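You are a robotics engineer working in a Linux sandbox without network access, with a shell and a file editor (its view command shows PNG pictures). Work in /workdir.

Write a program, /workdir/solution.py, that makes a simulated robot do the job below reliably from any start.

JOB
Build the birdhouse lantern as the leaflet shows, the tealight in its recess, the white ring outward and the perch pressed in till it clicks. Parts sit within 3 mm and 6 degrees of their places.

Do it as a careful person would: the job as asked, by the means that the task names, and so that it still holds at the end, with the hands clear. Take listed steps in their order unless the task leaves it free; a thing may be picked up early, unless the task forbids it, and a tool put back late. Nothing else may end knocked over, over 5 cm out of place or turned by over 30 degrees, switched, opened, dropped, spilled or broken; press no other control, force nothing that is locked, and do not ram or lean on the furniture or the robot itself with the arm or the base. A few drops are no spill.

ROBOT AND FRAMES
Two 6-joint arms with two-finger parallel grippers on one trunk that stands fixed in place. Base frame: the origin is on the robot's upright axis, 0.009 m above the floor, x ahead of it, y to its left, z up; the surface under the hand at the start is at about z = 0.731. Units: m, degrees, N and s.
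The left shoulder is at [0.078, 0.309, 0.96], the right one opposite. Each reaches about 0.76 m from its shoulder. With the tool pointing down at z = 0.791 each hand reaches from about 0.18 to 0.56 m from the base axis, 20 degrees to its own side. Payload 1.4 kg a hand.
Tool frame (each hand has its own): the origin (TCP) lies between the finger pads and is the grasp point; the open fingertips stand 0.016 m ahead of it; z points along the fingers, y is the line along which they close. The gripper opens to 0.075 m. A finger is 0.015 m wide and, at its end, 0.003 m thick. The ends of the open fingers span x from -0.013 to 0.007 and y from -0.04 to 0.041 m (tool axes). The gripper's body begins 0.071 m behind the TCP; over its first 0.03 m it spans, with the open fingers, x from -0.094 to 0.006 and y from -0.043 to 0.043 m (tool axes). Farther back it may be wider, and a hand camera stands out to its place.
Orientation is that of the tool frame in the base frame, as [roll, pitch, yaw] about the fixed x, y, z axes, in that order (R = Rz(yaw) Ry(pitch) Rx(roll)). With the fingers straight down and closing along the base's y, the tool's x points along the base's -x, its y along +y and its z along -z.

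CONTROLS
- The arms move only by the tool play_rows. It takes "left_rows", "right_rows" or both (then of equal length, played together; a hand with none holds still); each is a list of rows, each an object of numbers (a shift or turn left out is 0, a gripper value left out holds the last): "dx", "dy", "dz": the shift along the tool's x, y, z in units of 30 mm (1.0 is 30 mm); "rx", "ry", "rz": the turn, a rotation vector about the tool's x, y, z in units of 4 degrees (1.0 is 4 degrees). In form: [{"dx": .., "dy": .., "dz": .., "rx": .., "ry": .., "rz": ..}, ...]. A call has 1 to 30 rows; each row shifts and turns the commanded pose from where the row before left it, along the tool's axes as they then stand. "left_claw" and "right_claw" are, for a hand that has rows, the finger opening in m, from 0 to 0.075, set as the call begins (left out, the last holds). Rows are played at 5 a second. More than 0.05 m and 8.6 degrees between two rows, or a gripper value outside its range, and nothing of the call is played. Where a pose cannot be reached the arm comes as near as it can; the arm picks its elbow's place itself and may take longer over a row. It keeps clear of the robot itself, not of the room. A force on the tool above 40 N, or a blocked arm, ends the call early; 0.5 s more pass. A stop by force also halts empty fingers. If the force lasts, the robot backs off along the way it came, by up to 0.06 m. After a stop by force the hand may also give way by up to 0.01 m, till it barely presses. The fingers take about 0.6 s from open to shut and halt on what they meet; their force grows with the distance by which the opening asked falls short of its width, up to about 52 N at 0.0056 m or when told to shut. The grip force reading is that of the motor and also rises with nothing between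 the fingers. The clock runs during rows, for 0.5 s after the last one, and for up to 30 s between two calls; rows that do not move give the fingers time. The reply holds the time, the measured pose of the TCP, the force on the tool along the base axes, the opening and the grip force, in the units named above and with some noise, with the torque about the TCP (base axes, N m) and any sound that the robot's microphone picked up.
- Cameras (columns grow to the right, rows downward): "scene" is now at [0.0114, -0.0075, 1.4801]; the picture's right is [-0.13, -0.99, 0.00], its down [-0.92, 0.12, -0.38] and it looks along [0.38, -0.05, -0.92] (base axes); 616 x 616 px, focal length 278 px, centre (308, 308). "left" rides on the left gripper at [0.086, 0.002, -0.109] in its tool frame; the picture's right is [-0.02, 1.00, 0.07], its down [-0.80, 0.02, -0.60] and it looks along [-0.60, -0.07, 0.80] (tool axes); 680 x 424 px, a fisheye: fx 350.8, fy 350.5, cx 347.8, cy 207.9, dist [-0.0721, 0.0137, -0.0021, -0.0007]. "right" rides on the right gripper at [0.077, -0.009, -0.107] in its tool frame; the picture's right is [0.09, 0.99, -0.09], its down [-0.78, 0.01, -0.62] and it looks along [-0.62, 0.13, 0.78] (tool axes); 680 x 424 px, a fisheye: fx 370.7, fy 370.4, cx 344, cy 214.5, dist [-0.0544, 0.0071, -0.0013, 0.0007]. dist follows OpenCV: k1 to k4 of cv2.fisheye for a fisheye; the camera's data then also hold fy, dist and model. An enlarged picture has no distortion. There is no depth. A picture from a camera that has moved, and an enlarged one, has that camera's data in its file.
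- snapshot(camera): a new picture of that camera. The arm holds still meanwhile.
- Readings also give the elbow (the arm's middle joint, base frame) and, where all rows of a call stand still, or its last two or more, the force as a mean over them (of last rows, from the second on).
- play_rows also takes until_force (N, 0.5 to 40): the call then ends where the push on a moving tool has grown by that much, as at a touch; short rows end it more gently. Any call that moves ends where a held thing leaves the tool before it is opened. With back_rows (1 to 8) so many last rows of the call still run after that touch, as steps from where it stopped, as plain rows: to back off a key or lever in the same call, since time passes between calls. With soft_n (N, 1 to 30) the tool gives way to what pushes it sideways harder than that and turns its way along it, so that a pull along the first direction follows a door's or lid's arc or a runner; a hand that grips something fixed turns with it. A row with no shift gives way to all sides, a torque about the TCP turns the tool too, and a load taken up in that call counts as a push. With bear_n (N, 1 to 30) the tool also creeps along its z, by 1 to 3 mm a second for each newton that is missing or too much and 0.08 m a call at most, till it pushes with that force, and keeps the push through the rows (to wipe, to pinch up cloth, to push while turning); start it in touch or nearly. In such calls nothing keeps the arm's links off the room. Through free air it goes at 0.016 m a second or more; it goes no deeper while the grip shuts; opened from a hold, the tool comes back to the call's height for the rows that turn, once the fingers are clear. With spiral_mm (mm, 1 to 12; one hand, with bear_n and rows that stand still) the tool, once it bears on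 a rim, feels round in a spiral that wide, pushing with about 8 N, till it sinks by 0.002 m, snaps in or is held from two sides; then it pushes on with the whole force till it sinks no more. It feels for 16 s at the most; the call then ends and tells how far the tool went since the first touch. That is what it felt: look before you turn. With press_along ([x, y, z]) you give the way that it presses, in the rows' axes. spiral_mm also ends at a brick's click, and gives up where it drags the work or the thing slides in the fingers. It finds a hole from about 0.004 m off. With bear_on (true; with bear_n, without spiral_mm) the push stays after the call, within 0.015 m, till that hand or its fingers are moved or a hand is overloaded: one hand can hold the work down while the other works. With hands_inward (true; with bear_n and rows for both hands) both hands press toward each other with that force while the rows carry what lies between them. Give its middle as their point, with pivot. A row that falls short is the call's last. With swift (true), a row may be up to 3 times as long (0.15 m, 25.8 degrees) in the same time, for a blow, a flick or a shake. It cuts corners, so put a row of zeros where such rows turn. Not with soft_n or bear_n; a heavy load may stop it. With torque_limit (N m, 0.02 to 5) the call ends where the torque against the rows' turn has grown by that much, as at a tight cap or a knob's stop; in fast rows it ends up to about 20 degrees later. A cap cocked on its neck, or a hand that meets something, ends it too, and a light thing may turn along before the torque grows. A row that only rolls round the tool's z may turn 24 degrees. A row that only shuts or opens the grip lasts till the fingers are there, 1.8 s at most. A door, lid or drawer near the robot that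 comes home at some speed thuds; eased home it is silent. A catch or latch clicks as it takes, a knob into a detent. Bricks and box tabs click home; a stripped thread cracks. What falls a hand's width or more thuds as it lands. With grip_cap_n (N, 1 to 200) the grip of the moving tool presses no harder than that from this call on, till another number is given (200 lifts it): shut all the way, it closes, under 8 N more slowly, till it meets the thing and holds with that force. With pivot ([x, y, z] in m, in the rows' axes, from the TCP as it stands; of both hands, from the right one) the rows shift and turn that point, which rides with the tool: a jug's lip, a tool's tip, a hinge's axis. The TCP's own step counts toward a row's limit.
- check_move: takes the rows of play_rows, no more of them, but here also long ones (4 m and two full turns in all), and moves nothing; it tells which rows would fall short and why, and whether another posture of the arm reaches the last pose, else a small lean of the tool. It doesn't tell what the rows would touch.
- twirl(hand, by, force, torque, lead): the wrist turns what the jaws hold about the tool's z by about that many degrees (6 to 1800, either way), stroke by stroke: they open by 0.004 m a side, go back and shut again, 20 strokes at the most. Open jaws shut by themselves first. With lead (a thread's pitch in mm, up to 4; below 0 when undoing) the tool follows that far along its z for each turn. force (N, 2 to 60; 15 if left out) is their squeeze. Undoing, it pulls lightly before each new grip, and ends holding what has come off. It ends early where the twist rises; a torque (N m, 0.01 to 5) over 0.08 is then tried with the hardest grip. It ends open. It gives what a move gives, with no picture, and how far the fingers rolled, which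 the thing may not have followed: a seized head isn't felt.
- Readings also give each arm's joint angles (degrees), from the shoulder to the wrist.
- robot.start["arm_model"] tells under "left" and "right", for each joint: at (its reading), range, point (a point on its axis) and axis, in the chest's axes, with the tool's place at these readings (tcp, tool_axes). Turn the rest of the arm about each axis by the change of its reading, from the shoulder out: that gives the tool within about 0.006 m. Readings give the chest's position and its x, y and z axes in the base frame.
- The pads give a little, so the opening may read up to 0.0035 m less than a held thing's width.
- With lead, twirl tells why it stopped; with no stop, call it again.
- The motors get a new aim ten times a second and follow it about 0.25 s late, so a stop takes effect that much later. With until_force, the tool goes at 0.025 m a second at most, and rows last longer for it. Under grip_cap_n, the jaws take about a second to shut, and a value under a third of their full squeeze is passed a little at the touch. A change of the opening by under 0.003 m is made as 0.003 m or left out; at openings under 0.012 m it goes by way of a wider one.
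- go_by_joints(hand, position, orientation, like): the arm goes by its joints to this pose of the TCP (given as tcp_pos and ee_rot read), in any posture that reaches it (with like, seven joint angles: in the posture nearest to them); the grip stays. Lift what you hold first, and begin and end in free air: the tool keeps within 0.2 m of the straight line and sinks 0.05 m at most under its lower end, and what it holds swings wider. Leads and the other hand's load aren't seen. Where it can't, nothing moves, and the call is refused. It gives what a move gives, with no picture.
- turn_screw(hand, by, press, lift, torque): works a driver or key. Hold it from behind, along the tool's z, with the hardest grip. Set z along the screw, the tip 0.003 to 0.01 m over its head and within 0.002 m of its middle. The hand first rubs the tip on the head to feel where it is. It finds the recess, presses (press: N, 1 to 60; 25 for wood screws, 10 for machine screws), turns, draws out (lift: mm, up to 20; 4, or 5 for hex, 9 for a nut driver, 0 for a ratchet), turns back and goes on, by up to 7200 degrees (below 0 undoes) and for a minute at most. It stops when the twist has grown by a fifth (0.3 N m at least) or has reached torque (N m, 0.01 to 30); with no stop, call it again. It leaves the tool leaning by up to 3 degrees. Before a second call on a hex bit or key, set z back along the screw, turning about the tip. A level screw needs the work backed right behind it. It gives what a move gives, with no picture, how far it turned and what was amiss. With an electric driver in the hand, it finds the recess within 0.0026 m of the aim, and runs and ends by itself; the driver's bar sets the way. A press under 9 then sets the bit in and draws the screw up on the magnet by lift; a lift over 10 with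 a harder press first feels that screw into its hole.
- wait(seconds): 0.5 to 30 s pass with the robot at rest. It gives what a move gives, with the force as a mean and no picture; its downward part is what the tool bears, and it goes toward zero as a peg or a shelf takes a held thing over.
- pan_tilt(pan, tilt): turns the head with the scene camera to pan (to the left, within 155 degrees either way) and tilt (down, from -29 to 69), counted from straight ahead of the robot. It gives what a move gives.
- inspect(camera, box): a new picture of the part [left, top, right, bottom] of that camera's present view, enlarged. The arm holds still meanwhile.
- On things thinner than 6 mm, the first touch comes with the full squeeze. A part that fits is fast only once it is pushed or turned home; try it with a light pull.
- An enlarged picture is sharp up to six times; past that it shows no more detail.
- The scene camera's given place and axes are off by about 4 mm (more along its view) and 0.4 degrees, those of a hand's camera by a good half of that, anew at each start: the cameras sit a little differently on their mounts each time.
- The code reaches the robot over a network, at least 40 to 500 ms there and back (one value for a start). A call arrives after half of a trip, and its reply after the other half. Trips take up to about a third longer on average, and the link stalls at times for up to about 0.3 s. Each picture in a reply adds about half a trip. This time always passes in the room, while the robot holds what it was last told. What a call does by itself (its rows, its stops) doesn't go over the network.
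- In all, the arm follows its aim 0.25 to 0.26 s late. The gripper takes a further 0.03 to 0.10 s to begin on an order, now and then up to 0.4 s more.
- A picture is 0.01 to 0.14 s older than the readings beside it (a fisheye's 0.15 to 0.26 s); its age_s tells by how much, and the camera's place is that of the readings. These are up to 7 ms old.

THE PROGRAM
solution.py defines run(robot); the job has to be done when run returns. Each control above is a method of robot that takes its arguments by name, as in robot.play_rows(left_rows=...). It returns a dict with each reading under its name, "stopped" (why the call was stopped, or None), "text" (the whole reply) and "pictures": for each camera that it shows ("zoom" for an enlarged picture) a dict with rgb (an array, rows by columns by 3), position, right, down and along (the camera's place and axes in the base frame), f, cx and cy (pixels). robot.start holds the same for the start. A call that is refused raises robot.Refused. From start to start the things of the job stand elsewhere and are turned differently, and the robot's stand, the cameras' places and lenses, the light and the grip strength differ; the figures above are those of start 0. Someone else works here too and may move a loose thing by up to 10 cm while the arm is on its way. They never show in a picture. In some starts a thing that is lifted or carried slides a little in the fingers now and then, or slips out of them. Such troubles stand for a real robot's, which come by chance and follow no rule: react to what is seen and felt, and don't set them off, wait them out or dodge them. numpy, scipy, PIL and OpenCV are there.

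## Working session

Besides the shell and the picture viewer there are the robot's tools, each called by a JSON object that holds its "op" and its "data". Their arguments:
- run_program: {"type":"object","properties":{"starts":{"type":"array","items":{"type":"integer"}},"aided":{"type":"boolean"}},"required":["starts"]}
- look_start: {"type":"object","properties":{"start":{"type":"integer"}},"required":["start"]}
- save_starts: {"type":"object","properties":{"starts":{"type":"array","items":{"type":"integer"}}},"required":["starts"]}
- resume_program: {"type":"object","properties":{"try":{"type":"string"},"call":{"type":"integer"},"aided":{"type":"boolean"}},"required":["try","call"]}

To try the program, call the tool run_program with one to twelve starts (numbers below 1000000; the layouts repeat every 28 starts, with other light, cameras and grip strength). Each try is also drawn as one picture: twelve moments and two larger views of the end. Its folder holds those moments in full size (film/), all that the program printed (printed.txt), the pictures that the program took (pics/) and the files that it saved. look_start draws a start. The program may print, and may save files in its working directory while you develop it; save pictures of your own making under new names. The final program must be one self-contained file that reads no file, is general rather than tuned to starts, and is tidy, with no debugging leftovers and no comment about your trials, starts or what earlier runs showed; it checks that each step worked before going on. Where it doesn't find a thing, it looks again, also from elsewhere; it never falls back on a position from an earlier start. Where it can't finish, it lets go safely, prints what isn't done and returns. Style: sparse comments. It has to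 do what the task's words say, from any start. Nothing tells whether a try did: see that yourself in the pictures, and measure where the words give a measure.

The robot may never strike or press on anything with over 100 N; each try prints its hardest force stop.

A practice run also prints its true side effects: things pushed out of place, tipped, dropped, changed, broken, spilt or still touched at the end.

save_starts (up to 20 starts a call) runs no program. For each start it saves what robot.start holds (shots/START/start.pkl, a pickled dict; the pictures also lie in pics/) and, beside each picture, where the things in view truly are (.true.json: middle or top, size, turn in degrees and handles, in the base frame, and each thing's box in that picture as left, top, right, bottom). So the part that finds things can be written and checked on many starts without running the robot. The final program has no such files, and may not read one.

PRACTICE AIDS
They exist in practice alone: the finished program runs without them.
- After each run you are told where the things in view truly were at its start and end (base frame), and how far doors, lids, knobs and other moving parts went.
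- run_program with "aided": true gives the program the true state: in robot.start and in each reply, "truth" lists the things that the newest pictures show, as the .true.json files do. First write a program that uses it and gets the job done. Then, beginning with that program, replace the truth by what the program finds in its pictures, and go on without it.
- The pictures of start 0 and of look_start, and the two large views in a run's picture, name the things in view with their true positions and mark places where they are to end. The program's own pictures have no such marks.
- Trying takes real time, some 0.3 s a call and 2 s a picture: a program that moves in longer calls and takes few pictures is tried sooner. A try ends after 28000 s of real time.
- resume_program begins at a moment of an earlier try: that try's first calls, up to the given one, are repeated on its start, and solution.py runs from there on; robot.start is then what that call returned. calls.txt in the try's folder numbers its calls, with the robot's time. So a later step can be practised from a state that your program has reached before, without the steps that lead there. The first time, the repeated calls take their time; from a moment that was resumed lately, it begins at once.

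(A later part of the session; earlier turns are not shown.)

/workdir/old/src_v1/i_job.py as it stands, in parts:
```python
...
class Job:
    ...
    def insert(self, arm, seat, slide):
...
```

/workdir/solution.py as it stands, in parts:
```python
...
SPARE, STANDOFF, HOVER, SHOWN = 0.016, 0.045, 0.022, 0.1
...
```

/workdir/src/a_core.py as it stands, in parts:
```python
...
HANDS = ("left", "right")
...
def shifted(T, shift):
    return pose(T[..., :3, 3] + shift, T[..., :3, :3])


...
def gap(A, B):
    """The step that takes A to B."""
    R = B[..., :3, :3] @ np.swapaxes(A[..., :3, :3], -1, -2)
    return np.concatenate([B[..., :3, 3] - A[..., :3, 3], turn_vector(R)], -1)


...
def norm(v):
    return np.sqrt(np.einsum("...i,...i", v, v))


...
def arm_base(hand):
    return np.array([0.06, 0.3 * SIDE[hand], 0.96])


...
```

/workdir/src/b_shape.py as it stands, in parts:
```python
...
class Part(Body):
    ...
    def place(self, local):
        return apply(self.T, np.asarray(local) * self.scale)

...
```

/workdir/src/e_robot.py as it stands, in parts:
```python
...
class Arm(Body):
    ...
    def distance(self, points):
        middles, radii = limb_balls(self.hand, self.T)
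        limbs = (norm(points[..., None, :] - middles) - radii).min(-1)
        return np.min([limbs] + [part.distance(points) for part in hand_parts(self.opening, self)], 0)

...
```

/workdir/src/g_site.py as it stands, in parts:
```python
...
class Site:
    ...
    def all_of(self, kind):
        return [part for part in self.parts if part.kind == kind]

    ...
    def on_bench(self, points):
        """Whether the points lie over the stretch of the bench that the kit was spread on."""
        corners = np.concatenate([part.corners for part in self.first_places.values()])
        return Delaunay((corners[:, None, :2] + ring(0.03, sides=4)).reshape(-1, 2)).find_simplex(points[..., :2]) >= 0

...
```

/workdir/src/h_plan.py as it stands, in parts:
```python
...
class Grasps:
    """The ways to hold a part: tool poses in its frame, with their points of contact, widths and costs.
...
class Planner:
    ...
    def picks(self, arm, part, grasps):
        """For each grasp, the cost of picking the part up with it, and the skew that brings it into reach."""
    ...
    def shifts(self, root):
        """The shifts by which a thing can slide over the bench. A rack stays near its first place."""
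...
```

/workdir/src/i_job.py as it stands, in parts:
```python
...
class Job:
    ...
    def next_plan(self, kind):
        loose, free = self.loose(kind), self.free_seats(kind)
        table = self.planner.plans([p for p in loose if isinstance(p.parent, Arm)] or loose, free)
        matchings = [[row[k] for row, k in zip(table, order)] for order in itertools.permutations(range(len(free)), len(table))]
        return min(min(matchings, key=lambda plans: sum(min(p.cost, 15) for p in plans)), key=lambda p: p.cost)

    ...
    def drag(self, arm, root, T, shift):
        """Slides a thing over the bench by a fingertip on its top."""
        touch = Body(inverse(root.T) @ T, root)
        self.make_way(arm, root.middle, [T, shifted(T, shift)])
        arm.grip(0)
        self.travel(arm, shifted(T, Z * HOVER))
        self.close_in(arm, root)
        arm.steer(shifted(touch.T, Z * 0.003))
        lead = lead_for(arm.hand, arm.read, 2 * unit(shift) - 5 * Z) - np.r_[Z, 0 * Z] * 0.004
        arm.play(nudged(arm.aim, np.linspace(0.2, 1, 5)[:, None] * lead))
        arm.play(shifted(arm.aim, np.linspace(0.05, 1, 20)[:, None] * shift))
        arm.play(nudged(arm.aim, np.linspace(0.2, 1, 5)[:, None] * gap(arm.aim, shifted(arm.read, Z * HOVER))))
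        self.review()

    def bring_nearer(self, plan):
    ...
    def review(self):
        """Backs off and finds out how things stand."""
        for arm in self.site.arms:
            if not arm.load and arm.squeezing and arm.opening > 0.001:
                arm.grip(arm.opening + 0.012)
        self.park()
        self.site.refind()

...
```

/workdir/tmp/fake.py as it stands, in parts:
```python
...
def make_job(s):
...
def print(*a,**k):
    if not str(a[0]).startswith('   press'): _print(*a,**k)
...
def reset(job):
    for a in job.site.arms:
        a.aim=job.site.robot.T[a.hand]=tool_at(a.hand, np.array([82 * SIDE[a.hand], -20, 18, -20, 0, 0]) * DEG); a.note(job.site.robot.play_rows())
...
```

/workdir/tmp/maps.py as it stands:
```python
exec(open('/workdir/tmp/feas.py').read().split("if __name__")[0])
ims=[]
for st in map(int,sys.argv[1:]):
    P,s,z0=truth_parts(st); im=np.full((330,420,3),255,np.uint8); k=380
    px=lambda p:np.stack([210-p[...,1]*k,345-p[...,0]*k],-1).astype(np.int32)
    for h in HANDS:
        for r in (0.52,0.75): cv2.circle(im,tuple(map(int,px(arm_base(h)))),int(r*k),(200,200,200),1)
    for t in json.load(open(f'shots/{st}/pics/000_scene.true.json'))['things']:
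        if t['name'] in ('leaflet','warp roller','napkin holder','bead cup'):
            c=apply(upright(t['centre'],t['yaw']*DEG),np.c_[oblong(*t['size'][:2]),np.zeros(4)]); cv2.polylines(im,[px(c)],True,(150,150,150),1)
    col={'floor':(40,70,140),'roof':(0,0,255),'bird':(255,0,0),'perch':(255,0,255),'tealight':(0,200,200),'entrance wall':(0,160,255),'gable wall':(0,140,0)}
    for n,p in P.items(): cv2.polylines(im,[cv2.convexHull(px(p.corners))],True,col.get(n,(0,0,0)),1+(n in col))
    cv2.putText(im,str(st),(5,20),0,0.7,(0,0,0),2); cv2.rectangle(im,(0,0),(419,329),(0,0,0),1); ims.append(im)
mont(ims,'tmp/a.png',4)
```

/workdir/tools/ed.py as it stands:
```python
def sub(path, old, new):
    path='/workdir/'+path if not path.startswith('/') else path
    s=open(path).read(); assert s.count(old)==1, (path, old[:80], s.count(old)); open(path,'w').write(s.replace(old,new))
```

```bash
cd /workdir && cat src/b_shape.py src/c_kit.py; cat exp/hook.py; cat tmp/fake.py; cat tools/fake.sh
```

```text
# ---------------------------------------------------------------- solids

def oblong(a, b, radius=0.0, centre=(0, 0)):
    signs = np.array([(1, 1), (-1, 1), (-1, -1), (1, -1)])
    arc = np.linspace(0, np.pi / 2, 5 if radius else 1)
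    return np.array([sign * (np.array([a, b]) / 2 - radius) + centre
                     + radius * np.array([np.cos(t + k * np.pi / 2), np.sin(t + k * np.pi / 2)])
                     for k, sign in enumerate(signs) for t in arc])


def ring(diameter, centre=(0, 0), sides=24):
    t = np.arange(sides) * 2 * np.pi / sides
    return np.c_[np.cos(t), np.sin(t)] * diameter / 2 + centre


class Prism:
    """An outline (mm, anticlockwise) drawn out from low to high along the third of its axes."""

    def __init__(self, outline, low, high, colour=None, axes=np.eye(3)):
        self.outline, self.axes, self.colour = np.asarray(outline, float) / 1000, np.asarray(axes, float), colour
        self.low = np.r_[self.outline.min(0), low / 1000]
        self.high = np.r_[self.outline.max(0), high / 1000]
        self.cell = max((self.high - self.low)[:2].max() / 700, 5e-5)
        cells = (self.outline - self.low[:2]) / self.cell + 2
        mask = np.zeros(np.ceil(cells.max(0)[::-1] + 3).astype(int), np.uint8)
        cv2.fillPoly(mask, [np.round(cells * 16).astype(np.int32)], 1, shift=4)
        inner, outer = (cv2.distanceTransform(m, cv2.DIST_L2, 5) for m in (mask, 1 - mask))
        self.field = np.where(mask, 1 - inner, outer) * self.cell

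    def distance(self, points):
        p = points @ self.axes.T
        near = np.clip(p[..., :2], self.low[:2], self.high[:2])
        i = ((near - self.low[:2]) / self.cell + 2.5).astype(int)
        flat, beyond = self.field[i[..., 1], i[..., 0]], norm(p[..., :2] - near)
        flat = np.where(beyond > 0, np.hypot(np.maximum(flat, 0), beyond), flat)
        along = np.maximum(self.low[2] - p[..., 2], p[..., 2] - self.high[2])
        return np.minimum(np.maximum(flat, along), 0) + np.hypot(np.maximum(flat, 0), np.maximum(along, 0))

    def chords(self, start, step):
        """Where the lines start + t * step enter and leave the prism's box, for t in 0..1."""
        o, d = start @ self.axes.T, step @ self.axes.T
        d = np.where(abs(d) < 1e-9, 1e-9, d)
        a, b = (self.low - o) / d, (self.high - o) / d
        return np.maximum(np.minimum(a, b).max(-1), 0), np.minimum(np.maximum(a, b).min(-1), 1)

    def edges(self, hollow=False, piece=0.005):
        """Short pieces of the edges: middle, half length as a vector, and both faces' normals."""
        corners = np.c_[self.outline, np.zeros(len(self.outline))]
        sides = np.roll(corners, -1, 0) - corners
        normals = unit(np.cross(sides, Z)) * (-1 if hollow else 1)
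        lines = []
        for k, (p, side, n) in enumerate(zip(corners, sides, normals)):
            lines += [(p + Z * self.low[2], side, n, -Z), (p + Z * self.high[2], side, n, Z),
                      (p + Z * self.low[2], Z * (self.high[2] - self.low[2]), n, normals[k - 1])]
        pieces = []
        for p, side, a, b in lines:
            count = max(1, round(norm(side) / piece))
            pieces += [(p + side * (k + 0.5) / count, side / count / 2, a, b) for k in range(count)]
        return np.array(pieces) @ self.axes


class Shape:
    """Prisms joined together, less those that are cut out of them."""

    def __init__(self, solids, cuts=()):
        self.solids, self.cuts = solids, cuts
        groups = [p.edges() for p in solids] + [p.edges(hollow=True) for p in cuts]
        colours = np.repeat([str(p.colour) for p in (*solids, *cuts)], [len(g) for g in groups])
        edges = np.concatenate(groups)
        keep = abs(self.distance(edges[:, 0])) < 4e-4
        self.edges, self.colours = edges[keep], colours[keep]
        ends = np.concatenate([self.edges[:, 0] + sign * self.edges[:, 1] for sign in (1, -1)])
        self.low, self.high = ends.min(0), ends.max(0)
        self.corners = np.array(list(itertools.product(*zip(self.low, self.high))))
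        self.points = ends[np.unique(np.round(ends / 0.008), axis=0, return_index=True)[1]]

    def distance(self, points):
        d = np.min([p.distance(points) for p in self.solids], 0)
        return np.max([d] + [-p.distance(points) for p in self.cuts], 0)

    def hides(self, points, eye):
        hidden = np.zeros(len(points), bool)
        for prism in self.solids:
            enter, leave = prism.chords(points, eye - points)
            k = np.flatnonzero((leave > enter) & ~hidden)
            if len(k):
                t = enter[k, None] + (leave - enter)[k, None] * np.linspace(0.02, 0.98, 14)
                probes = points[k, None] + t[..., None] * (eye - points)[k, None]
                hidden[k] = self.distance(probes).min(1) < -2.5e-4
        return hidden


class Part(Body):
    """A thing in the room. Its shape has the nominal size, which scale turns into the real one."""

    def __init__(self, kind, seat, scale=1.0, parent=None):
        super().__init__(seat, parent)
        self.kind, self.shape, self.scale = kind, SHAPES[kind], scale
        self.home, self.source, self.lost = None, None, False

    def lose(self):
        self.ride(None)
        self.home, self.lost = None, True

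    def at(self, T):
        return Part(self.kind, T, self.scale)

    def rescale(self, factor, eye):
        """Changes size and distance together, so that the part looks the same from eye."""
        centre = np.zeros(3) if self.parent else eye
        self.seat, self.scale = shifted(self.seat, (self.seat[:3, 3] - centre) * (factor - 1)), self.scale * factor
        if self.home is not None:
            self.home = pose(self.home[:3, 3] * factor, self.home[:3, :3])

    def place(self, local):
        return apply(self.T, np.asarray(local) * self.scale)

    def local(self, points):
        T = self.T
        return (points - T[:3, 3]) @ (T[:3, :3] / self.scale)

    def distance(self, points, within=0.09):
        """Distances to the surface, as far as they are within that range."""
        local = self.local(points)
        near = np.all((local > self.shape.low - within) & (local < self.shape.high + within), -1)
        found = np.full(near.shape, within)
        if near.any():
            found[near] = np.minimum(self.shape.distance(local[near]) * self.scale, within)
        return found

    def hides(self, points, eye):
        return self.shape.hides(self.local(points), self.local(eye))

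    @property
    def corners(self):
        return self.place(self.shape.corners)

    @property
    def middle(self):
        return self.corners.mean(0)


# ---------------------------------------------------------------- the kit, at nominal size (mm)

SIDEWAYS, LENGTHWAYS = np.array([X, Z, -Y]), np.array([Y, Z, X])
SOCKETS = [(50, 42), (-50, 42), (-50, -42), (50, -42)]
RACK_SOCKETS = [(-80, -33), (-80, 33), (-20, -33), (-20, 33)]
RACK_SLOTS = [(-56, -32), (56, -32), (-56, 32), (56, 32)]
GABLE = [(-44, 0), (44, 0), (44, 93.1), (0, 124), (-44, 93.1)]
POST = [(-10, -10), (10, -10), (10, -2.5), (5.4, -2.5), (5.4, 2.5), (10, 2.5), (10, 10), (2.5, 10), (2.5, 5.4),
        (-2.5, 5.4), (-2.5, 10), (-10, 10)]
SLOPES = [(-75.8, 5.6), (-75.8, 0), (0, 53.1), (75.8, 0), (75.8, 5.6), (0, 58.8)]
BIRD = [(-30.1, 39.6), (-28, 34.3), (-24.5, 27.8), (-19.5, 21.6), (-14, 17.3), (-9, 15.1), (-2.5, 14.2), (4, 14.9), (9, 16.9),
        (14, 20.6), (17.8, 25.8), (20, 32.3), (20.8, 38.3), (19.5, 42.8), (16, 46.3), (11.3, 48), (7, 46.8), (3.6, 43.3),
        (1, 38.6), (-1.5, 35.1), (-5, 33.3), (-10, 32.9), (-16, 33.9), (-22, 36.3), (-27, 39)]
WING = [(-16.3, 28), (-13, 24), (-7.5, 20.7), (-3.5, 19.7), (1.5, 21.6), (7.2, 25.8), (5, 28.2), (-1.5, 30.2), (-13, 29.3)]
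FINGER_FACE = [(6.3, -58), (6.3, 12), (4.3, 14), (-1.7, 14), (-9.1, 11.5), (-27.7, -9), (-52.7, -31), (-94, -58)]
FINGER_BACK = [(3.6, -55), (23.9, -55), (6.3, -11), (2.8, 12), (0.2, 14), (0, 12)]
LEAFLET_FACE = np.array([X, [0, 0.5, 0.866], [0, -0.866, 0.5]])


def heart(height):
    t = np.linspace(2 * np.pi, 0, 28, endpoint=False)
    up = 13 * np.cos(t) - 5 * np.cos(2 * t) - 2 * np.cos(3 * t) - np.cos(4 * t)
    return np.c_[16 * np.sin(t) ** 3, up] * 1.06 + (0, height)


def board(outline, colour=None, half=2.0):
    return Prism(outline, -half, half, colour, SIDEWAYS)


def rod(diameter, sides, low, high, colour=None):
    return Prism(ring(diameter, sides=sides), low, high, colour, LENGTHWAYS)


def finger(side):
    splay = turn(np.array([2.9, 0, -0.25]) * side * DEG)
    return Shape([Prism(FINGER_FACE, *sorted((-0.5 * side, -2.1 * side)), None, SIDEWAYS @ splay.T),
                  Prism(FINGER_BACK, *sorted((4.3 * side, 6.8 * side)), None, [side * Y, Z, side * X])])


SHAPES = {
    "floor": Shape([Prism(oblong(150, 134, 7), 0, 16, "brown")],
                   [Prism(oblong(13.3, 13.3, centre=c), 3.6, 16) for c in SOCKETS] + [Prism(ring(41), 10.5, 16)]),
    "post rack": Shape([Prism(oblong(210, 110, 6), 0, 16)],
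                       [Prism(oblong(13.3, 13.3, centre=c), 3.6, 16) for c in RACK_SOCKETS]
                       + [Prism(ring(7.4, (60, 0), 12), 6, 16)]),
    "wall rack": Shape([Prism(oblong(220, 110, 6), 0, 19)], [Prism(oblong(93, 5.5, centre=c), 5, 19) for c in RACK_SLOTS]),
    "tealight": Shape([Prism(ring(38), 0, 18.6, "white"), Prism(ring(8, sides=12), 21, 29, "yellow"),
                       Prism(ring(2.5, sides=6), 33, 36)]),
    "post": Shape([Prism(POST, 0, 80), Prism(oblong(11.6, 11.6), -11, 0)]),
    "low wall": Shape([board(oblong(72.4, 80, centre=(0, 40)), "teal")], [board(heart(48))]),
    "gable wall": Shape([board(GABLE, "green")], [board(heart(68))]),
    "entrance wall": Shape([board(GABLE, "yellow")], [board(ring(28.4, (0, 72))), board(ring(6.2, (0, 40), 12))]),
    "perch": Shape([rod(5.45, 12, 0, 6.3), rod(3.6, 12, 6.3, 7.3), rod(16.3, 6, -3.5, -0.55, "red"), rod(15.2, 6, -4.1, 0, "red"),
                    rod(8.2, 12, -24, -4.1), rod(16.15, 6, -39.6, -24.6, "red"), rod(14.9, 6, -40.2, -24, "red")]),
    "roof": Shape([board(SLOPES, "red", 61.8), Prism(oblong(16, 125.8), 53.8, 74.2, "white")],
                  [Prism(ring(7, sides=12), 62, 74.2)]),
    "bird": Shape([board(BIRD, "blue", 6.3), board(WING, None, 6.6), board([(20, 36), (26.3, 38.2), (20, 40.6)], None, 2.5),
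                   Prism(ring(6, sides=12), 0, 11), Prism(ring(13, sides=12), 11, 16)]),
    "leaflet": Shape([Prism(oblong(440, 322, centre=(0, 161)), -3, 0, "white", LEAFLET_FACE)],
                     [Prism(oblong(420, 139, centre=(0, up)), -0.5, 0, None, LEAFLET_FACE) for up in (80, 219)]),
    "plate": Shape([Prism(oblong(300, 820), 810, 893), Prism(oblong(80, 80, centre=(-30, 0)), 893, 1400)]),
    "finger": finger(1),
    "thumb": finger(-1),
    "palm": Shape([Prism(oblong(100, 90, centre=(-44, 0)), -88, -57), Prism(ring(60, (-44, 0), 12), -195, -88),
                   Prism(oblong(30, 36, centre=(-80, 0)), -112, -88), Prism(oblong(90, 18, centre=(30, 0)), -128, -112),
                   Prism(oblong(36, 44, centre=(96, 0)), -144, -112)]),
}
SYMMETRY = {"floor": 180, "roof": 180, "gable wall": 180, "low wall": 180, "post rack": 180, "tealight": 15}


def spot(x, y, z, yaw, scale):
    return upright(np.array([x, y, z]) * scale / 1000, yaw * DEG)

# ================================================================ dev hooks
import pickle, time, traceback, copyreg
np.set_printoptions(precision=4, suppress=True, linewidth=200)
def mm(g): return '[%.1f %.1f %.1f | %.1f %.1f %.1f]'%(*(g[:3]*1000),*(g[3:6]/DEG))
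def freeze(o,memo):
    if isinstance(o,(Body,Errors,Site,Job,Planner)):
        if id(o) in memo: return memo[id(o)][0]
        d={'__c':type(o).__name__}; memo[id(o)]=(d,o)
        for k,v in o.__dict__.items():
            if k in('robot','colours','shape'): continue
            d[k]=cv2.imencode('.jpg',v,[1,96,cv2.IMWRITE_JPEG_SAMPLING_FACTOR,cv2.IMWRITE_JPEG_SAMPLING_FACTOR_444] if o.dist is None and (o.f[0]>340 or o.size[0]!=616) else [1,10])[1] if k=='rgb' else freeze(v,memo)
        return d
    if isinstance(o,(list,tuple)): return type(o)(freeze(v,memo) for v in o)
    if isinstance(o,dict): return {'__d':freeze(list(o.items()),memo)}
    return o
def thaw(d,memo,robot=None):
    if isinstance(d,dict) and '__c' in d:
        if id(d) in memo: return memo[id(d)]
        o=memo[id(d)]=object.__new__(globals()[d['__c']])
        for k,v in d.items():
            if k!='__c': setattr(o,k,thaw(v,memo,robot))
        if isinstance(o,View): View.__init__(o,cv2.imdecode(o.rgb,1),o.seat,o.f,o.centre,o.dist,o.parent)
        if isinstance(o,Part): o.__dict__={**Part(o.kind,o.seat).__dict__,**o.__dict__}
        if isinstance(o,(Arm,Site)): o.robot=robot
        return o
    if isinstance(d,(list,tuple)): return type(d)(thaw(v,memo,robot) for v in d)
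    if isinstance(d,dict): return dict(thaw(d['__d'],memo,robot))
    return d
LOG={'n':0,'calls':0,'t0':time.time(),'job':None}
def wrap_method(cls,name,before=None,after=None):
    old=getattr(cls,name)
    def new(self,*a,**k):
        c=before(self,*a,**k) if before else None
        r=old(self,*a,**k)
        if after: after(self,r,c,*a,**k)
        return r
    setattr(cls,name,new)
def short(p): return p.kind[:3]+('R' if 'rack' in p.kind else '')+('*' if isinstance(p.parent,Arm) else '')
def hooks():
    import builtins; f=open('log.txt','w'); globals()['print']=lambda *a,**k: builtins.print(*a,**{**k,'file':f,'flush':True})
    def sb(s,*a,**k):
        LOG['n']+=1; pickle.dump(freeze((LOG['job'],a),{}),open('look%03d.pkl'%LOG['n'],'wb')); return [x.T for x in s.arms],{p:p.seat for p in s.parts}
    def sa(s,r,c,views,parts,unsure,*a):
        print(' L%d c%d'%(LOG['n'],LOG['calls']),''.join(v.chain[-1].hand[0] if v.parent else 's' for v in views),' '.join('%s%.0f'%(short(p),q*100) for p,q in r.items()),
              *[x.hand[0]+mm(gap(T,x.T)) for x,T in zip(s.arms,c[0]) if norm(gap(T,x.T)[:3])>.0015],*[short(p)+mm(gap(c[1][p],p.seat)) for p in parts if p in c[1] and (p in unsure or norm(gap(c[1][p],p.seat)[:3])>.0012)])
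    wrap_method(Site,'study',sb,sa)
    wrap_method(Site,'register',None,lambda s,r,c,v,*a:r or print('  view dropped',v.chain[-1].hand if v.parent else 'scene'))
    def pa(s,p,c,*a):
        G=p.grasps.T[p.holds]; pit=lambda T:round(np.degrees(np.arctan2(-T[2,0],-T[2,2])))
        print('PLAN c%d t%.0f cpu%.0f'%(LOG['calls'],time.time()-LOG['t0'],time.process_time()),p.part.kind,'%.1f'%p.cost,p.arm.hand,(p.grasps.contacts[p.holds]*1000).round().tolist(),'pitch',pit(p.part.T@G[0]),pit(p.seat.T@G[-1]),'skew',round(p.skew/DEG),'slide',p.slide,(p.seat.seat[:2,3]*1000).round(),'' if p.seat.parent else 'RELAY')
    for name in ('step','review','press'): wrap_method(Job,name,lambda s,*a:pickle.dump(freeze((s,a),{}),open('job%03d.pkl'%LOG['calls'],'wb')))
    wrap_method(Job,'fetch',lambda s,p:pa(s,p,0))
    wrap_method(Job,'drag',lambda s,arm,root,T,shift:(print('DRAG c%d'%LOG['calls'],root.kind,arm.hand,(shift*1000).round()[:2]),root.T)[1],lambda s,r,c,arm,root,*a:print('dragged',mm(gap(c,root.T))))
    wrap_method(Job,'rehearse',None,lambda s,r,c,f:print('front',f,round(r,1)))
    def wa(s,r,c,arm,seat,*a,**k):
        part=arm.load; way=way_out(seat); F=np.column_stack([np.cross(Z, way), Z, way]) if part.kind == "perch" else seat.T[:3, :3]
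        miss=r
        print('   miss',*(((miss-way*depth_of(seat))@F)*1000).round(1).tolist(),(gap(seat.T, part.T)[3:]@F/DEG).round(1).tolist(),(arm.force@F).round().astype(int).tolist())
    wrap_method(Job,'watch',None,wa)
    wrap_method(Arm,'grip',None,lambda s,r,c,o,*a:o==0 and print('  grip c%d %.1f mm %.1f N'%(LOG['calls'],s.opening*1000,r[s.hand+'_grasp_force'])))
    wrap_method(Job,'__init__',lambda s,*a:LOG.update(job=s))
class Spy:
    def __init__(self,robot): self.r=robot; self.start=robot.start; self.Refused=robot.Refused
    def __getattr__(self,n):
        def call(**k):
            r=getattr(self.r,n)(**k); LOG['calls']+=1
            odd=[l for l in r['text'].split('\n') if not l.startswith(('time','left_','right_','chest','head','left joints','right joints')) and l.strip()] if n=='play_rows' else []
            if r['stopped'] or odd: print('  !c%d'%LOG['calls'],' '.join(odd).replace('approached as far as the arm can','')[:260])
            return r
        return call
def resumed(robot,path):
    o=thaw(pickle.load(open('/workdir/runs/'+path,'rb')),{},Spy(robot)); job=o[0] if isinstance(o,tuple) else o; LOG['job']=job
    for a in job.site.arms: a.note(robot.start)
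    return job
def dump_end(job): pickle.dump(LOG.get('press'),open('press.pkl','wb')); pickle.dump(freeze(job,{}),open('end.pkl','wb')); print('END calls',LOG['calls'],'scale %.3f level %.4f'%(job.site.scale,job.site.level))
def oops():
    import sys; e=sys.exc_info()[1]; print('TROUBLE',e) if isinstance(e,Trouble) else print(traceback.format_exc()[-500:])
def run(robot):
    hooks(); job=Job(Spy(robot)); globals()['MOST_SETBACKS']=7
    try: job.build()
    except Exception: oops()
    print('UNDONE',job.undone()); dump_end(job)
"kinematic stand-in: fake.py [starts] [from=kind]"
exec(open('/workdir/tools/dev.py').read())
OUT=[]; W={'w':0}
class Fake:
    Refused=ZeroDivisionError
    def __init__(s,n):
        s.start=pickle.load(open(f'/workdir/shots/{n}/start.pkl','rb')); s.T={h:tool_of(s.start,h) for h in HANDS}; s.o={h:.075 for h in HANDS}; s.t=0
    def play_rows(s,**k):
        r={'stopped':None,'text':'heard: snap'}
        for h in HANDS:
            for row in k.get(h+'_rows',()):
                v=np.array(list(row.values())); assert norm(v[:3])*.03<=.05 and norm(v[3:])*4<=8.6,v
                s.T[h]=s.T[h]@pose(v[:3]*.03,turn(v[3:]*4*DEG)); s.t+=.2
                if joint_room(h,s.T[h])<-2*DEG and OUT[-1:]!=['LIMIT']: OUT.append('LIMIT')
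            if h+'_claw' in k: s.o[h]=k[h+'_claw'] or (W['w'] or (s.o[h] if W['job'].site.arms[HANDS.index(h)].load else 0))
            r|={h+'_tcp_pos':s.T[h][:3,3],h+'_ee_rot':Rotation.from_matrix(s.T[h][:3,:3]).as_euler('xyz',degrees=True),h+'_grip_width':s.o[h],h+'_wrist_force':[0,0,0],h+'_wrist_torque':[0,0,0]}
        return r
def make_job(s):
    job=W['job']=Job(Fake(s)); P,sc,z0=truth_parts(s); site=job.site; site.parts=list(P.values()); site.scale=sc; site.level=z0; job.floor=P['floor']
    for k,p in P.items():
        if p.kind=='post': p.ride(P['post rack'])
        if p.kind in WALLS: p.ride(P['wall rack'])
    f=f'/workdir/tmp/leaf{s}.pkl'
    if not os.path.exists(f): pickle.dump([(l.seat,l.scale) for l in find_leaflets(site.head,z0)],open(f,'wb'))
    site.leaflets=[Part('leaflet',*a) for a in pickle.load(open(f,'rb'))]
    site.first_places={p:p.at(p.T) for p in site.parts if not p.parent}
    return job
def text(p):
    G=p.grasps.T[p.holds]; pit=lambda T:round(np.degrees(np.arctan2(-T[2,0],-T[2,2])))
    return '%s:%s%s%.1f(%d,%d%s%s)'%(p.part.kind[:2],p.arm.hand[0],'>'*len(p.meetings)+'_'*(not p.seat.parent),p.cost,pit(p.part.T@G[0]),pit(p.seat.T@G[-1]),' sk%d'%round(p.skew/DEG) if p.skew else '',' sl%d'%(p.slide*1000) if p.slide else '')
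Site.look=lambda s,parts,*a,**k:{p:1.0 for p in parts}
def pre(s,arm,part,grasps,k,*a): W['w']=grasps.widths[k]
wrap_method(Job,'take',pre,lambda *a:W.update(w=0))
wrap_method(Job,'fetch',lambda s,p:OUT.append(text(p) if p.cost>1.5 or 'all' in sys.argv else p.part.kind[0]))
Site.refind=lambda *a:None
wrap_method(Job,'drag',lambda s,arm,root,T,shift:OUT.append('DRAG(%s %d %d)'%(root.kind[:3],*(shift[:2]*1000))))
SAFE=[]
wrap_method(Planner,'safety',None,lambda s,r,*a:SAFE.append(r))
wrap_method(Planner,'route',lambda *a:SAFE.clear(),lambda s,r,c,arm,T:max(SAFE)<0 and OUT.append('tight%s%.0f'%(arm.hand[0],max(SAFE)*1000)))
_print=print
def print(*a,**k):
    if not str(a[0]).startswith('   press'): _print(*a,**k)
def teleport(job,kind):
    if kind=='entrance wall' and not job.front: job.front=min((1,-1),key=job.rehearse)
    part=([p for p in job.loose(kind) if isinstance(p.parent,Arm)] or job.loose(kind))[0]; seat=job.free_seats(kind)[0][0]
    part.parent,part.seat=seat.parent,seat.seat
    for a in job.site.arms: a.load=None
def reset(job):
    for a in job.site.arms:
        a.aim=job.site.robot.T[a.hand]=tool_at(a.hand, np.array([82 * SIDE[a.hand], -20, 18, -20, 0, 0]) * DEG); a.note(job.site.robot.play_rows())
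if __name__=='__main__':
  only=[a for a in sys.argv[1:] if not a.isdigit() and a!='all']
  for s in [int(a) for a in sys.argv[1:] if a.isdigit()] or range(28):
    job=make_job(s); OUT.clear(); t=time.time(); reset(job)
    while job.undone() and len(OUT)<40:
        kind=job.undone()[0]
        if only and kind[:3] not in only: teleport(job,kind); continue
        try: job.step(kind)
        except Trouble as e:
            OUT.append('<<%s>>'%str(e).upper()); teleport(job,kind); reset(job); job.planner.flops.clear()
    print(s,*OUT,'%.0fs'%(time.time()-t),flush=True)
#!/bin/bash
cd /workdir; python3 tmp/fake.py $(seq 0 13) "$@" > tmp/o1 2>&1 & python3 tmp/fake.py $(seq 14 27) "$@" > tmp/o2 2>&1; wait; cat tmp/o1 tmp/o2
```

```bash
cd /workdir && python3 - <<'EOF'
import sys; sys.path.insert(0,'tools')
from ed import sub
sub('src/i_job.py','''gap(arm.aim, shifted(arm.read, Z * HOVER))))
        self.review()''','''gap(arm.aim, shifted(arm.read, Z * HOVER))))
        root.seat = shifted(root.seat, shift)
        self.review()''')
EOF
cat > tmp/d1.py <<'EOF'
__name__='x'; exec(open('/workdir/tmp/fake.py').read())
for s in (26,11,17,22):
    job=make_job(s); reset(job); pl=job.planner
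    (t,)=job.site.all_of('tealight')
    print(s,t.origin, [norm((t.origin-arm_base(h))[:2]) for h in HANDS], job.next_plan('tealight').cost)
    sh=pl.shifts(t); print(sh)
    g=Grasps(t); home=t.seat
    for x in sh:
        t.seat=shifted(home,x); c=[pl.picks(a,t,g)[0].min() for a in job.site.arms]; p=job.next_plan('tealight'); t.seat=home
        print(x,c,p.cost,pl.drag(t,x)[0])
EOF
python3 tmp/d1.py
```

```text
26 [0.779 0.181 0.747] [np.float64(0.7287811742903353), np.float64(0.8650560675470695)] inf
[[-0.02    0.0346  0.    ]
 [-0.04    0.      0.    ]
 [-0.02   -0.0346 -0.    ]
 [ 0.02   -0.0346  0.    ]
 [-0.0693  0.04    0.    ]
 [-0.0693 -0.04   -0.    ]
 [-0.     -0.08   -0.    ]]
[-0.02    0.0346  0.    ] [np.float64(inf), np.float64(inf)] inf 1.8868659504387812
[-0.04  0.    0.  ] [np.float64(inf), np.float64(inf)] inf 1.7339710564817636
[-0.02   -0.0346 -0.    ] [np.float64(inf), np.float64(inf)] inf 0.981030917861945
[ 0.02   -0.0346  0.    ] [np.float64(inf), np.float64(inf)] inf 4.104042701211055
[-0.0693  0.04    0.    ] [np.float64(inf), np.float64(inf)] inf inf
[-0.0693 -0.04   -0.    ] [np.float64(inf), np.float64(inf)] inf 2.0014686742805274
[-0.   -0.08 -0.  ] [np.float64(inf), np.float64(inf)] inf 2.0053115844574085
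11 [0.729 0.08  0.732] [np.float64(0.7042449857826466), np.float64(0.7693900181312466)] inf
[[-0.02    0.0346  0.    ]
 [-0.04    0.      0.    ]
 [-0.02   -0.0346 -0.    ]
 [ 0.02   -0.0346  0.    ]
 [-0.0693  0.04    0.    ]
 [-0.0693 -0.04   -0.    ]]
[-0.02    0.0346  0.    ] [np.float64(inf), np.float64(inf)] inf inf
[-0.04  0.    0.  ] [np.float64(inf), np.float64(inf)] inf inf
[-0.02   -0.0346 -0.    ] [np.float64(inf), np.float64(inf)] inf inf
[ 0.02   -0.0346  0.    ] [np.float64(inf), np.float64(inf)] inf inf
[-0.0693  0.04    0.    ] [np.float64(inf), np.float64(inf)] inf inf
[-0.0693 -0.04   -0.    ] [np.float64(inf), np.float64(inf)] inf inf
17 [0.695 0.127 0.733] [np.float64(0.6581443610637411), np.float64(0.765215002466627)] inf
[[-0.02    0.0346  0.    ]
 [-0.04    0.      0.    ]
 [-0.02   -0.0346 -0.    ]
 [ 0.02   -0.0346  0.    ]
 [-0.0693  0.04    0.    ]
 [-0.0693 -0.04   -0.    ]
 [-0.     -0.08   -0.    ]]
[-0.02    0.0346  0.    ] [np.float64(0.3131995220284327), np.float64(inf)] 0.9621344729811763 0.36405082200984995
[-0.04  0.    0.  ] [np.float64(0.5643416750886765), np.float64(inf)] 1.1736459749169463 0.5651569813538321
[-0.02   -0.0346 -0.    ] [np.float64(4.810089972897655), np.float64(inf)] 5.222697503041099 0.7510722887180823
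[ 0.02   -0.0346  0.    ] [np.float64(inf), np.float64(inf)] inf 0.7332650198970361
[-0.0693  0.04    0.    ] [np.float64(0.05477130477127612), np.float64(inf)] 0.6997623378316105 0.50796018709297
[-0.0693 -0.04   -0.    ] [np.float64(inf), np.float64(inf)] inf 1.5321627969921068
[-0.   -0.08 -0.  ] [np.float64(inf), np.float64(inf)] inf 1.691912100457547
22 [0.742 0.388 0.743] [np.float64(0.6876539827558624), np.float64(0.9687455806350808)] inf
[[-0.04    0.      0.    ]
 [-0.02   -0.0346 -0.    ]
 [ 0.02   -0.0346  0.    ]
 [-0.0693 -0.04   -0.    ]
 [-0.     -0.08   -0.    ]]
[-0.04  0.    0.  ] [np.float64(inf), np.float64(inf)] inf 0.6143868039362418
[-0.02   -0.0346 -0.    ] [np.float64(inf), np.float64(inf)] inf 0.4385343528456092
[ 0.02   -0.0346  0.    ] [np.float64(inf), np.float64(inf)] inf 1.0670395267641004
[-0.0693 -0.04   -0.    ] [np.float64(inf), np.float64(inf)] inf 2.428594693765411
[-0.   -0.08 -0.  ] [np.float64(inf), np.float64(inf)] inf inf
```

```bash
cd /workdir && cat tools/maps.py | head -30
```

```text
exec(open('/workdir/tools/dev.py').read())
ims=[]
col={'floor':(60,80,140),'post rack':(120,190,220),'wall rack':(120,190,220),'post':(0,0,0),'low wall':(150,160,0),'gable wall':(0,140,0),'entrance wall':(0,200,255),'roof':(30,30,200),'bird':(255,80,0),'tealight':(150,150,150),'perch':(200,0,200)}
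for s in [int(a) for a in sys.argv[1:]] or range(28):
    P,sc,z0=truth_parts(s); k=300; im=np.full((int(.66*k),int(1.36*k),3),255,'u1')
    px=lambda p:np.stack([(0.68-p[...,1])*k,(0.78-p[...,0])*k],-1).astype('i4')
    for h in HANDS: cv2.circle(im,tuple(map(int,px(arm_base(h)))),int(.52*k),(200,200,200),1);cv2.circle(im,tuple(map(int,px(arm_base(h)))),int(.68*k),(220,220,220),1)
    for p in P.values():
        cv2.fillConvexPoly(im,cv2.convexHull(px(p.corners)),col[p.kind])
    f=P['floor']; a=px(f.place([[-.06,0,0],[.06,0,0]])); cv2.line(im,tuple(map(int,a[0])),tuple(map(int,a[1])),(255,255,255),2)
    for n,v in (('perch',[.05,0,0]),('bird',[.06,0,0]),('entrance wall',[0,-.03,0]),('roof',[0,.07,0])):
        a=px(P[n].place([[0,0,0],v])); cv2.line(im,tuple(map(int,a[0])),tuple(map(int,a[1])),(0,0,0),1)
    cv2.putText(im,str(s),(3,18),0,0.7,(0,0,0),2); im[-1]=0; im[:,-1]=0; ims.append(im)
mont(ims,'tmp/a.png',4)
```

```bash
cd /workdir && python3 tools/maps.py
```

```text
(no output)
```

View /workdir/tmp/a.png

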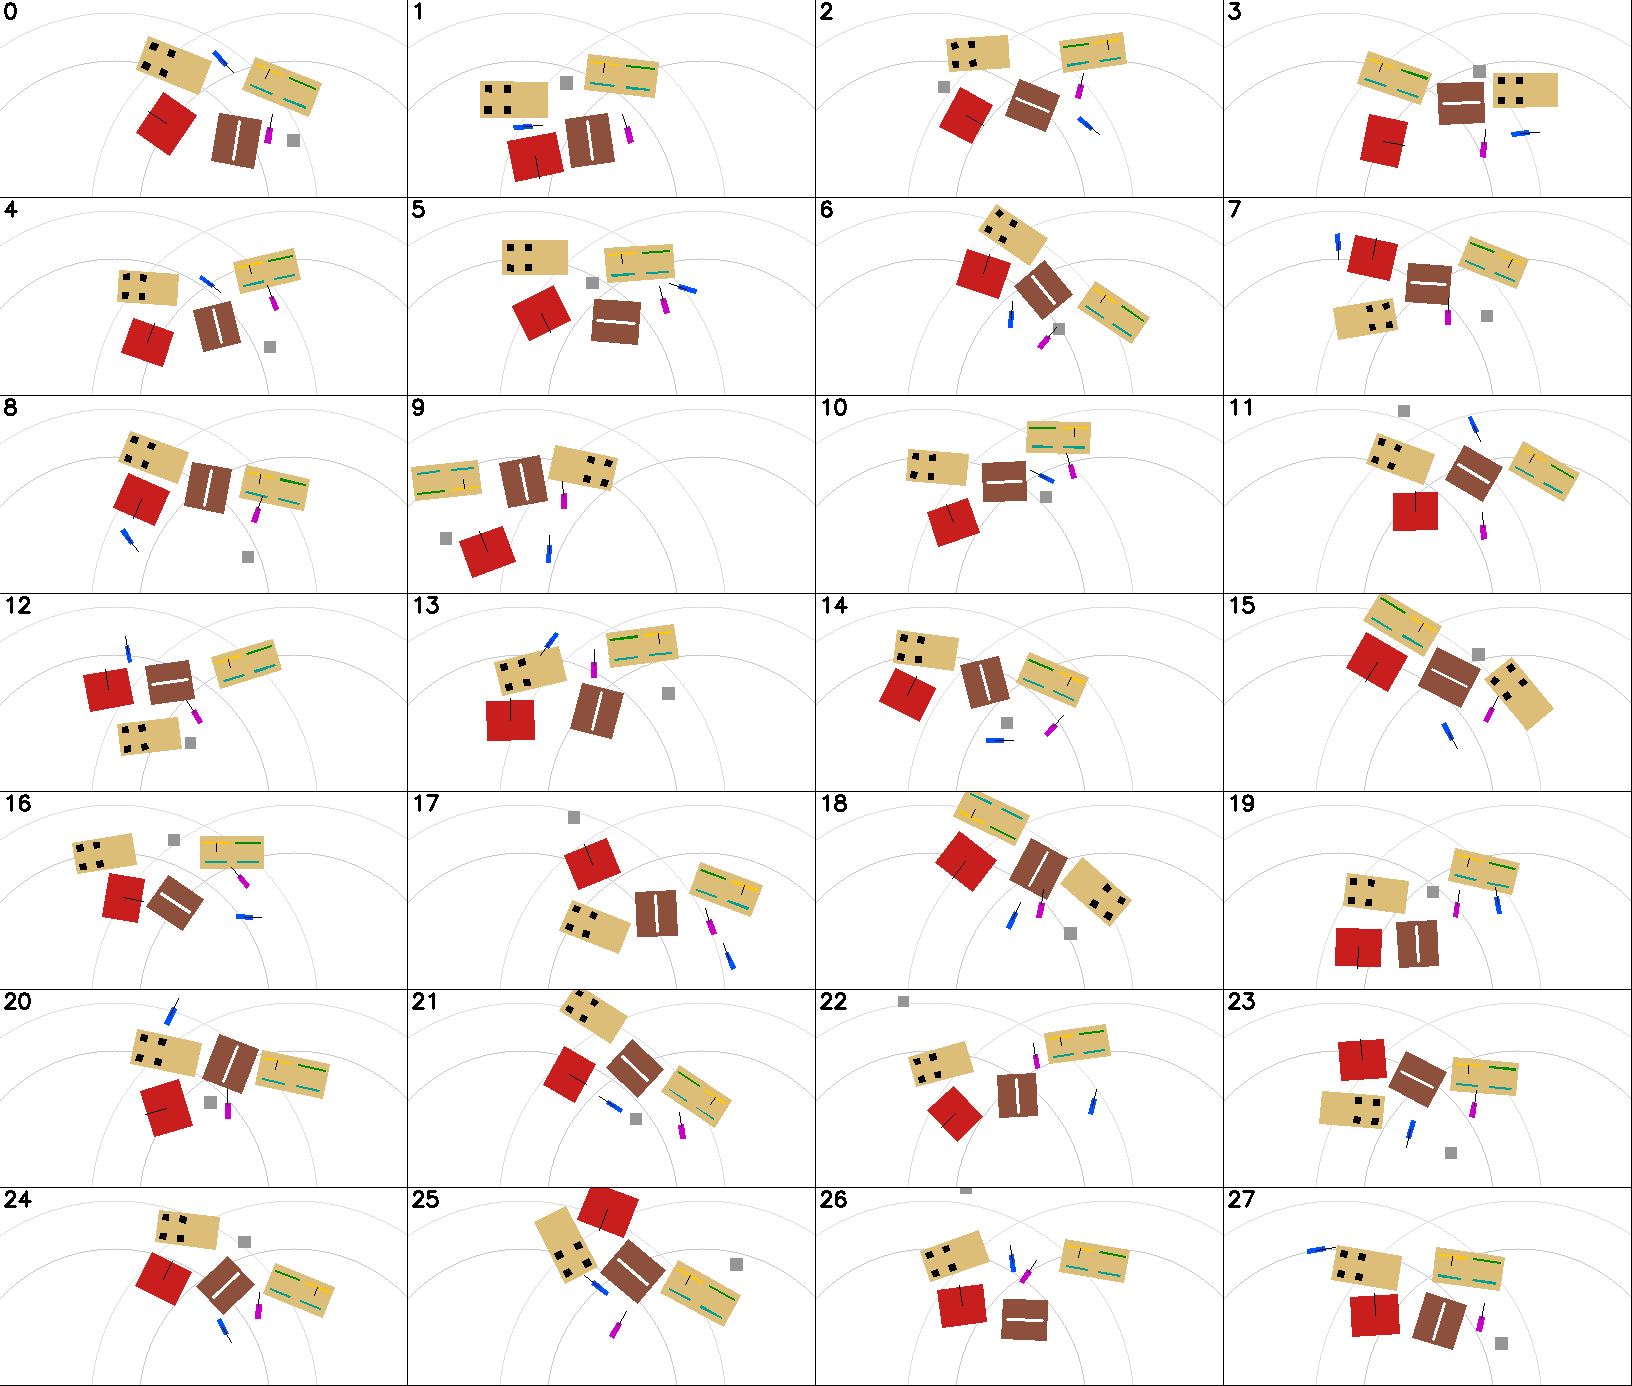

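```bash
cd /workdir && cat > tmp/d1.py <<'EOF'
__name__='x'; exec(open('/workdir/tmp/fake.py').read())
for s in (26,11,22):
    job=make_job(s); reset(job); pl=job.planner
    (t,)=job.site.all_of('tealight')
    print(s,t.origin)
    g=Grasps(t); home=t.seat; t0=time.time(); n=0
    ys=np.arange(.24,-.25,-.03)
    print('     ',' '.join('%4.0f'%(y*100) for y in ys))
    for dx in np.arange(0,-.2,-.02):
        row=[]
        for dy in ys:
            x=np.array([dx,dy,0]); t.seat=shifted(home,x); n+=1
            c=min([pl.picks(a,t,g)[0].min() for a in job.site.arms]); free=min(p.distance(t.place(t.shape.points)).min() for p in job.site.things if p is not t)>.002; ob=job.site.on_bench(t.middle); t.seat=home
            row.append('   #' if not free else ('%3.0f'%c if np.isfinite(c) else '  .')+(' ' if ob else '?'))
        print('%4.0f '%(dx*100),' '.join(row))
    print((time.time()-t0)/n)
EOF
python3 tmp/d1.py
```

```text
26 [0.779 0.181 0.747]
        24   21   18   15   12    9    6    3    0   -3   -6   -9  -12  -15  -18  -21  -24
   0    .?   .?   .?   .?   .?   .?   .?   .    .    .    .    .    .?   .?   .?   .?   .?
  -2    .?   .?   .?   .?   .?   .?   .?   .    .    .    .    .    .    .?   .?   .?   .?
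  -4    .?   .?   .?   .?   .?   .?   .    .    .    .    .    .    .    .    .    .?   .?
  -6    .?   .?   .?   .?   .?   .?   .    .    .    .    .    .    .    .    .    .    .?
  -8    3?   2?   1?   2?   .?   7    .    .    5    .    .    .    .    .    .    .    . 
 -10    0?   0?   0?   0?   1?   2    3    2    2    2    3    5    .    .    .    .    . 
 -12    0?   0?   0?   0?   1?   2    .    2    1    1    1    1    2    .    .    .    2 
 -14    0?   0?   0?   1?   2    .    .    3     #    #    #   0    0    1    3    1    1 
 -16    0?   0?   0?   0?   .    .     #    #    #    #    #   1    0    1    1    0    0 
 -18    0?   0?   0?   .?    #    #    #    #    #    #    #   2    0    1    1    0    0 
0.03177452227648567
11 [0.729 0.08  0.732]
        24   21   18   15   12    9    6    3    0   -3   -6   -9  -12  -15  -18  -21  -24
   0    .?   .?   .?   .?   .?   .?   .?   .    .    .     #    #    #    #    #    #    #
  -2    2?   2?   2?   4?   .?   .?   .    .    .    .    .     #    #    #    #    #    #
  -4    0?   0?   0?   1?   2?   .?   .    .    .    .    .    .    .    .    .     #    #
  -6    0?   0?   0?   0?   2?    #   .    .    .    .    .    .    .    4    2     #    #
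  -8    0?   0?   0?   0?   .?    #    #    #   .    .    6    .    2    2    1    2    1 
 -10    0?   0?   0?   0?    #    #    #    #    #    #   .    1    1    1    1     #   0 
 -12    0?   0?   0?   0?    #    #    #    #    #    #    #    #   1    0     #    #    #
 -14    0?   0?   0?   0?    #    #    #    #    #    #    #    #   1    0     #    #    #
 -16    0?   0?   0?   0?    #    #    #    #    #    #    #    #   0    0     #    #    #
 -18    0?   0?   0?   0?    #    #    #    #    #    #    #    #   0     #    #    #    #
0.0550157532972448
22 [0.742 0.388 0.743]
        24   21   18   15   12    9    6    3    0   -3   -6   -9  -12  -15  -18  -21  -24
   0    .?   .?   .?   .?   .?   .?   .?   .    .    .    .    .    .    .    .    .    . 
  -2    .?   .?   .?   .?   .?   .?   .?   .    .    .    .    .    .    .    .    .    . 
  -4    .?   .?   .?   .?   .?   .?   .?   5?   .    .    .    .    .    .     #    #    #
  -6    .?   .?   .?   .?   .?   2?   1?   1?   1    3     #    #    #    #    #    #    #
  -8    .?   .?   .?   2?   1?   0?   0?   0?   0    0     #    #    #    #    #    #    #
 -10    .?   4?   1?   0?   0?   0?   0?   0?   0    0     #    #   2    1    0    1    1 
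 -12    3?   1?   0?   0?   0?   0?   0?   0?   0    2    3    6    2    0     #    #   0 
 -14    1?   0?   0?   0?   0?   0?   0?   0?   1    .    .    .     #    #    #    #   0 
 -16    0?   0?   0?   0?   0?   0?   0?   0?   0    .     #    #    #    #    #    #   4 
 -18    0?   0?   0?   0?   0?   0?   0?   0?    #    #    #    #    #    #    #    #   2 
0.03785440921783447
```

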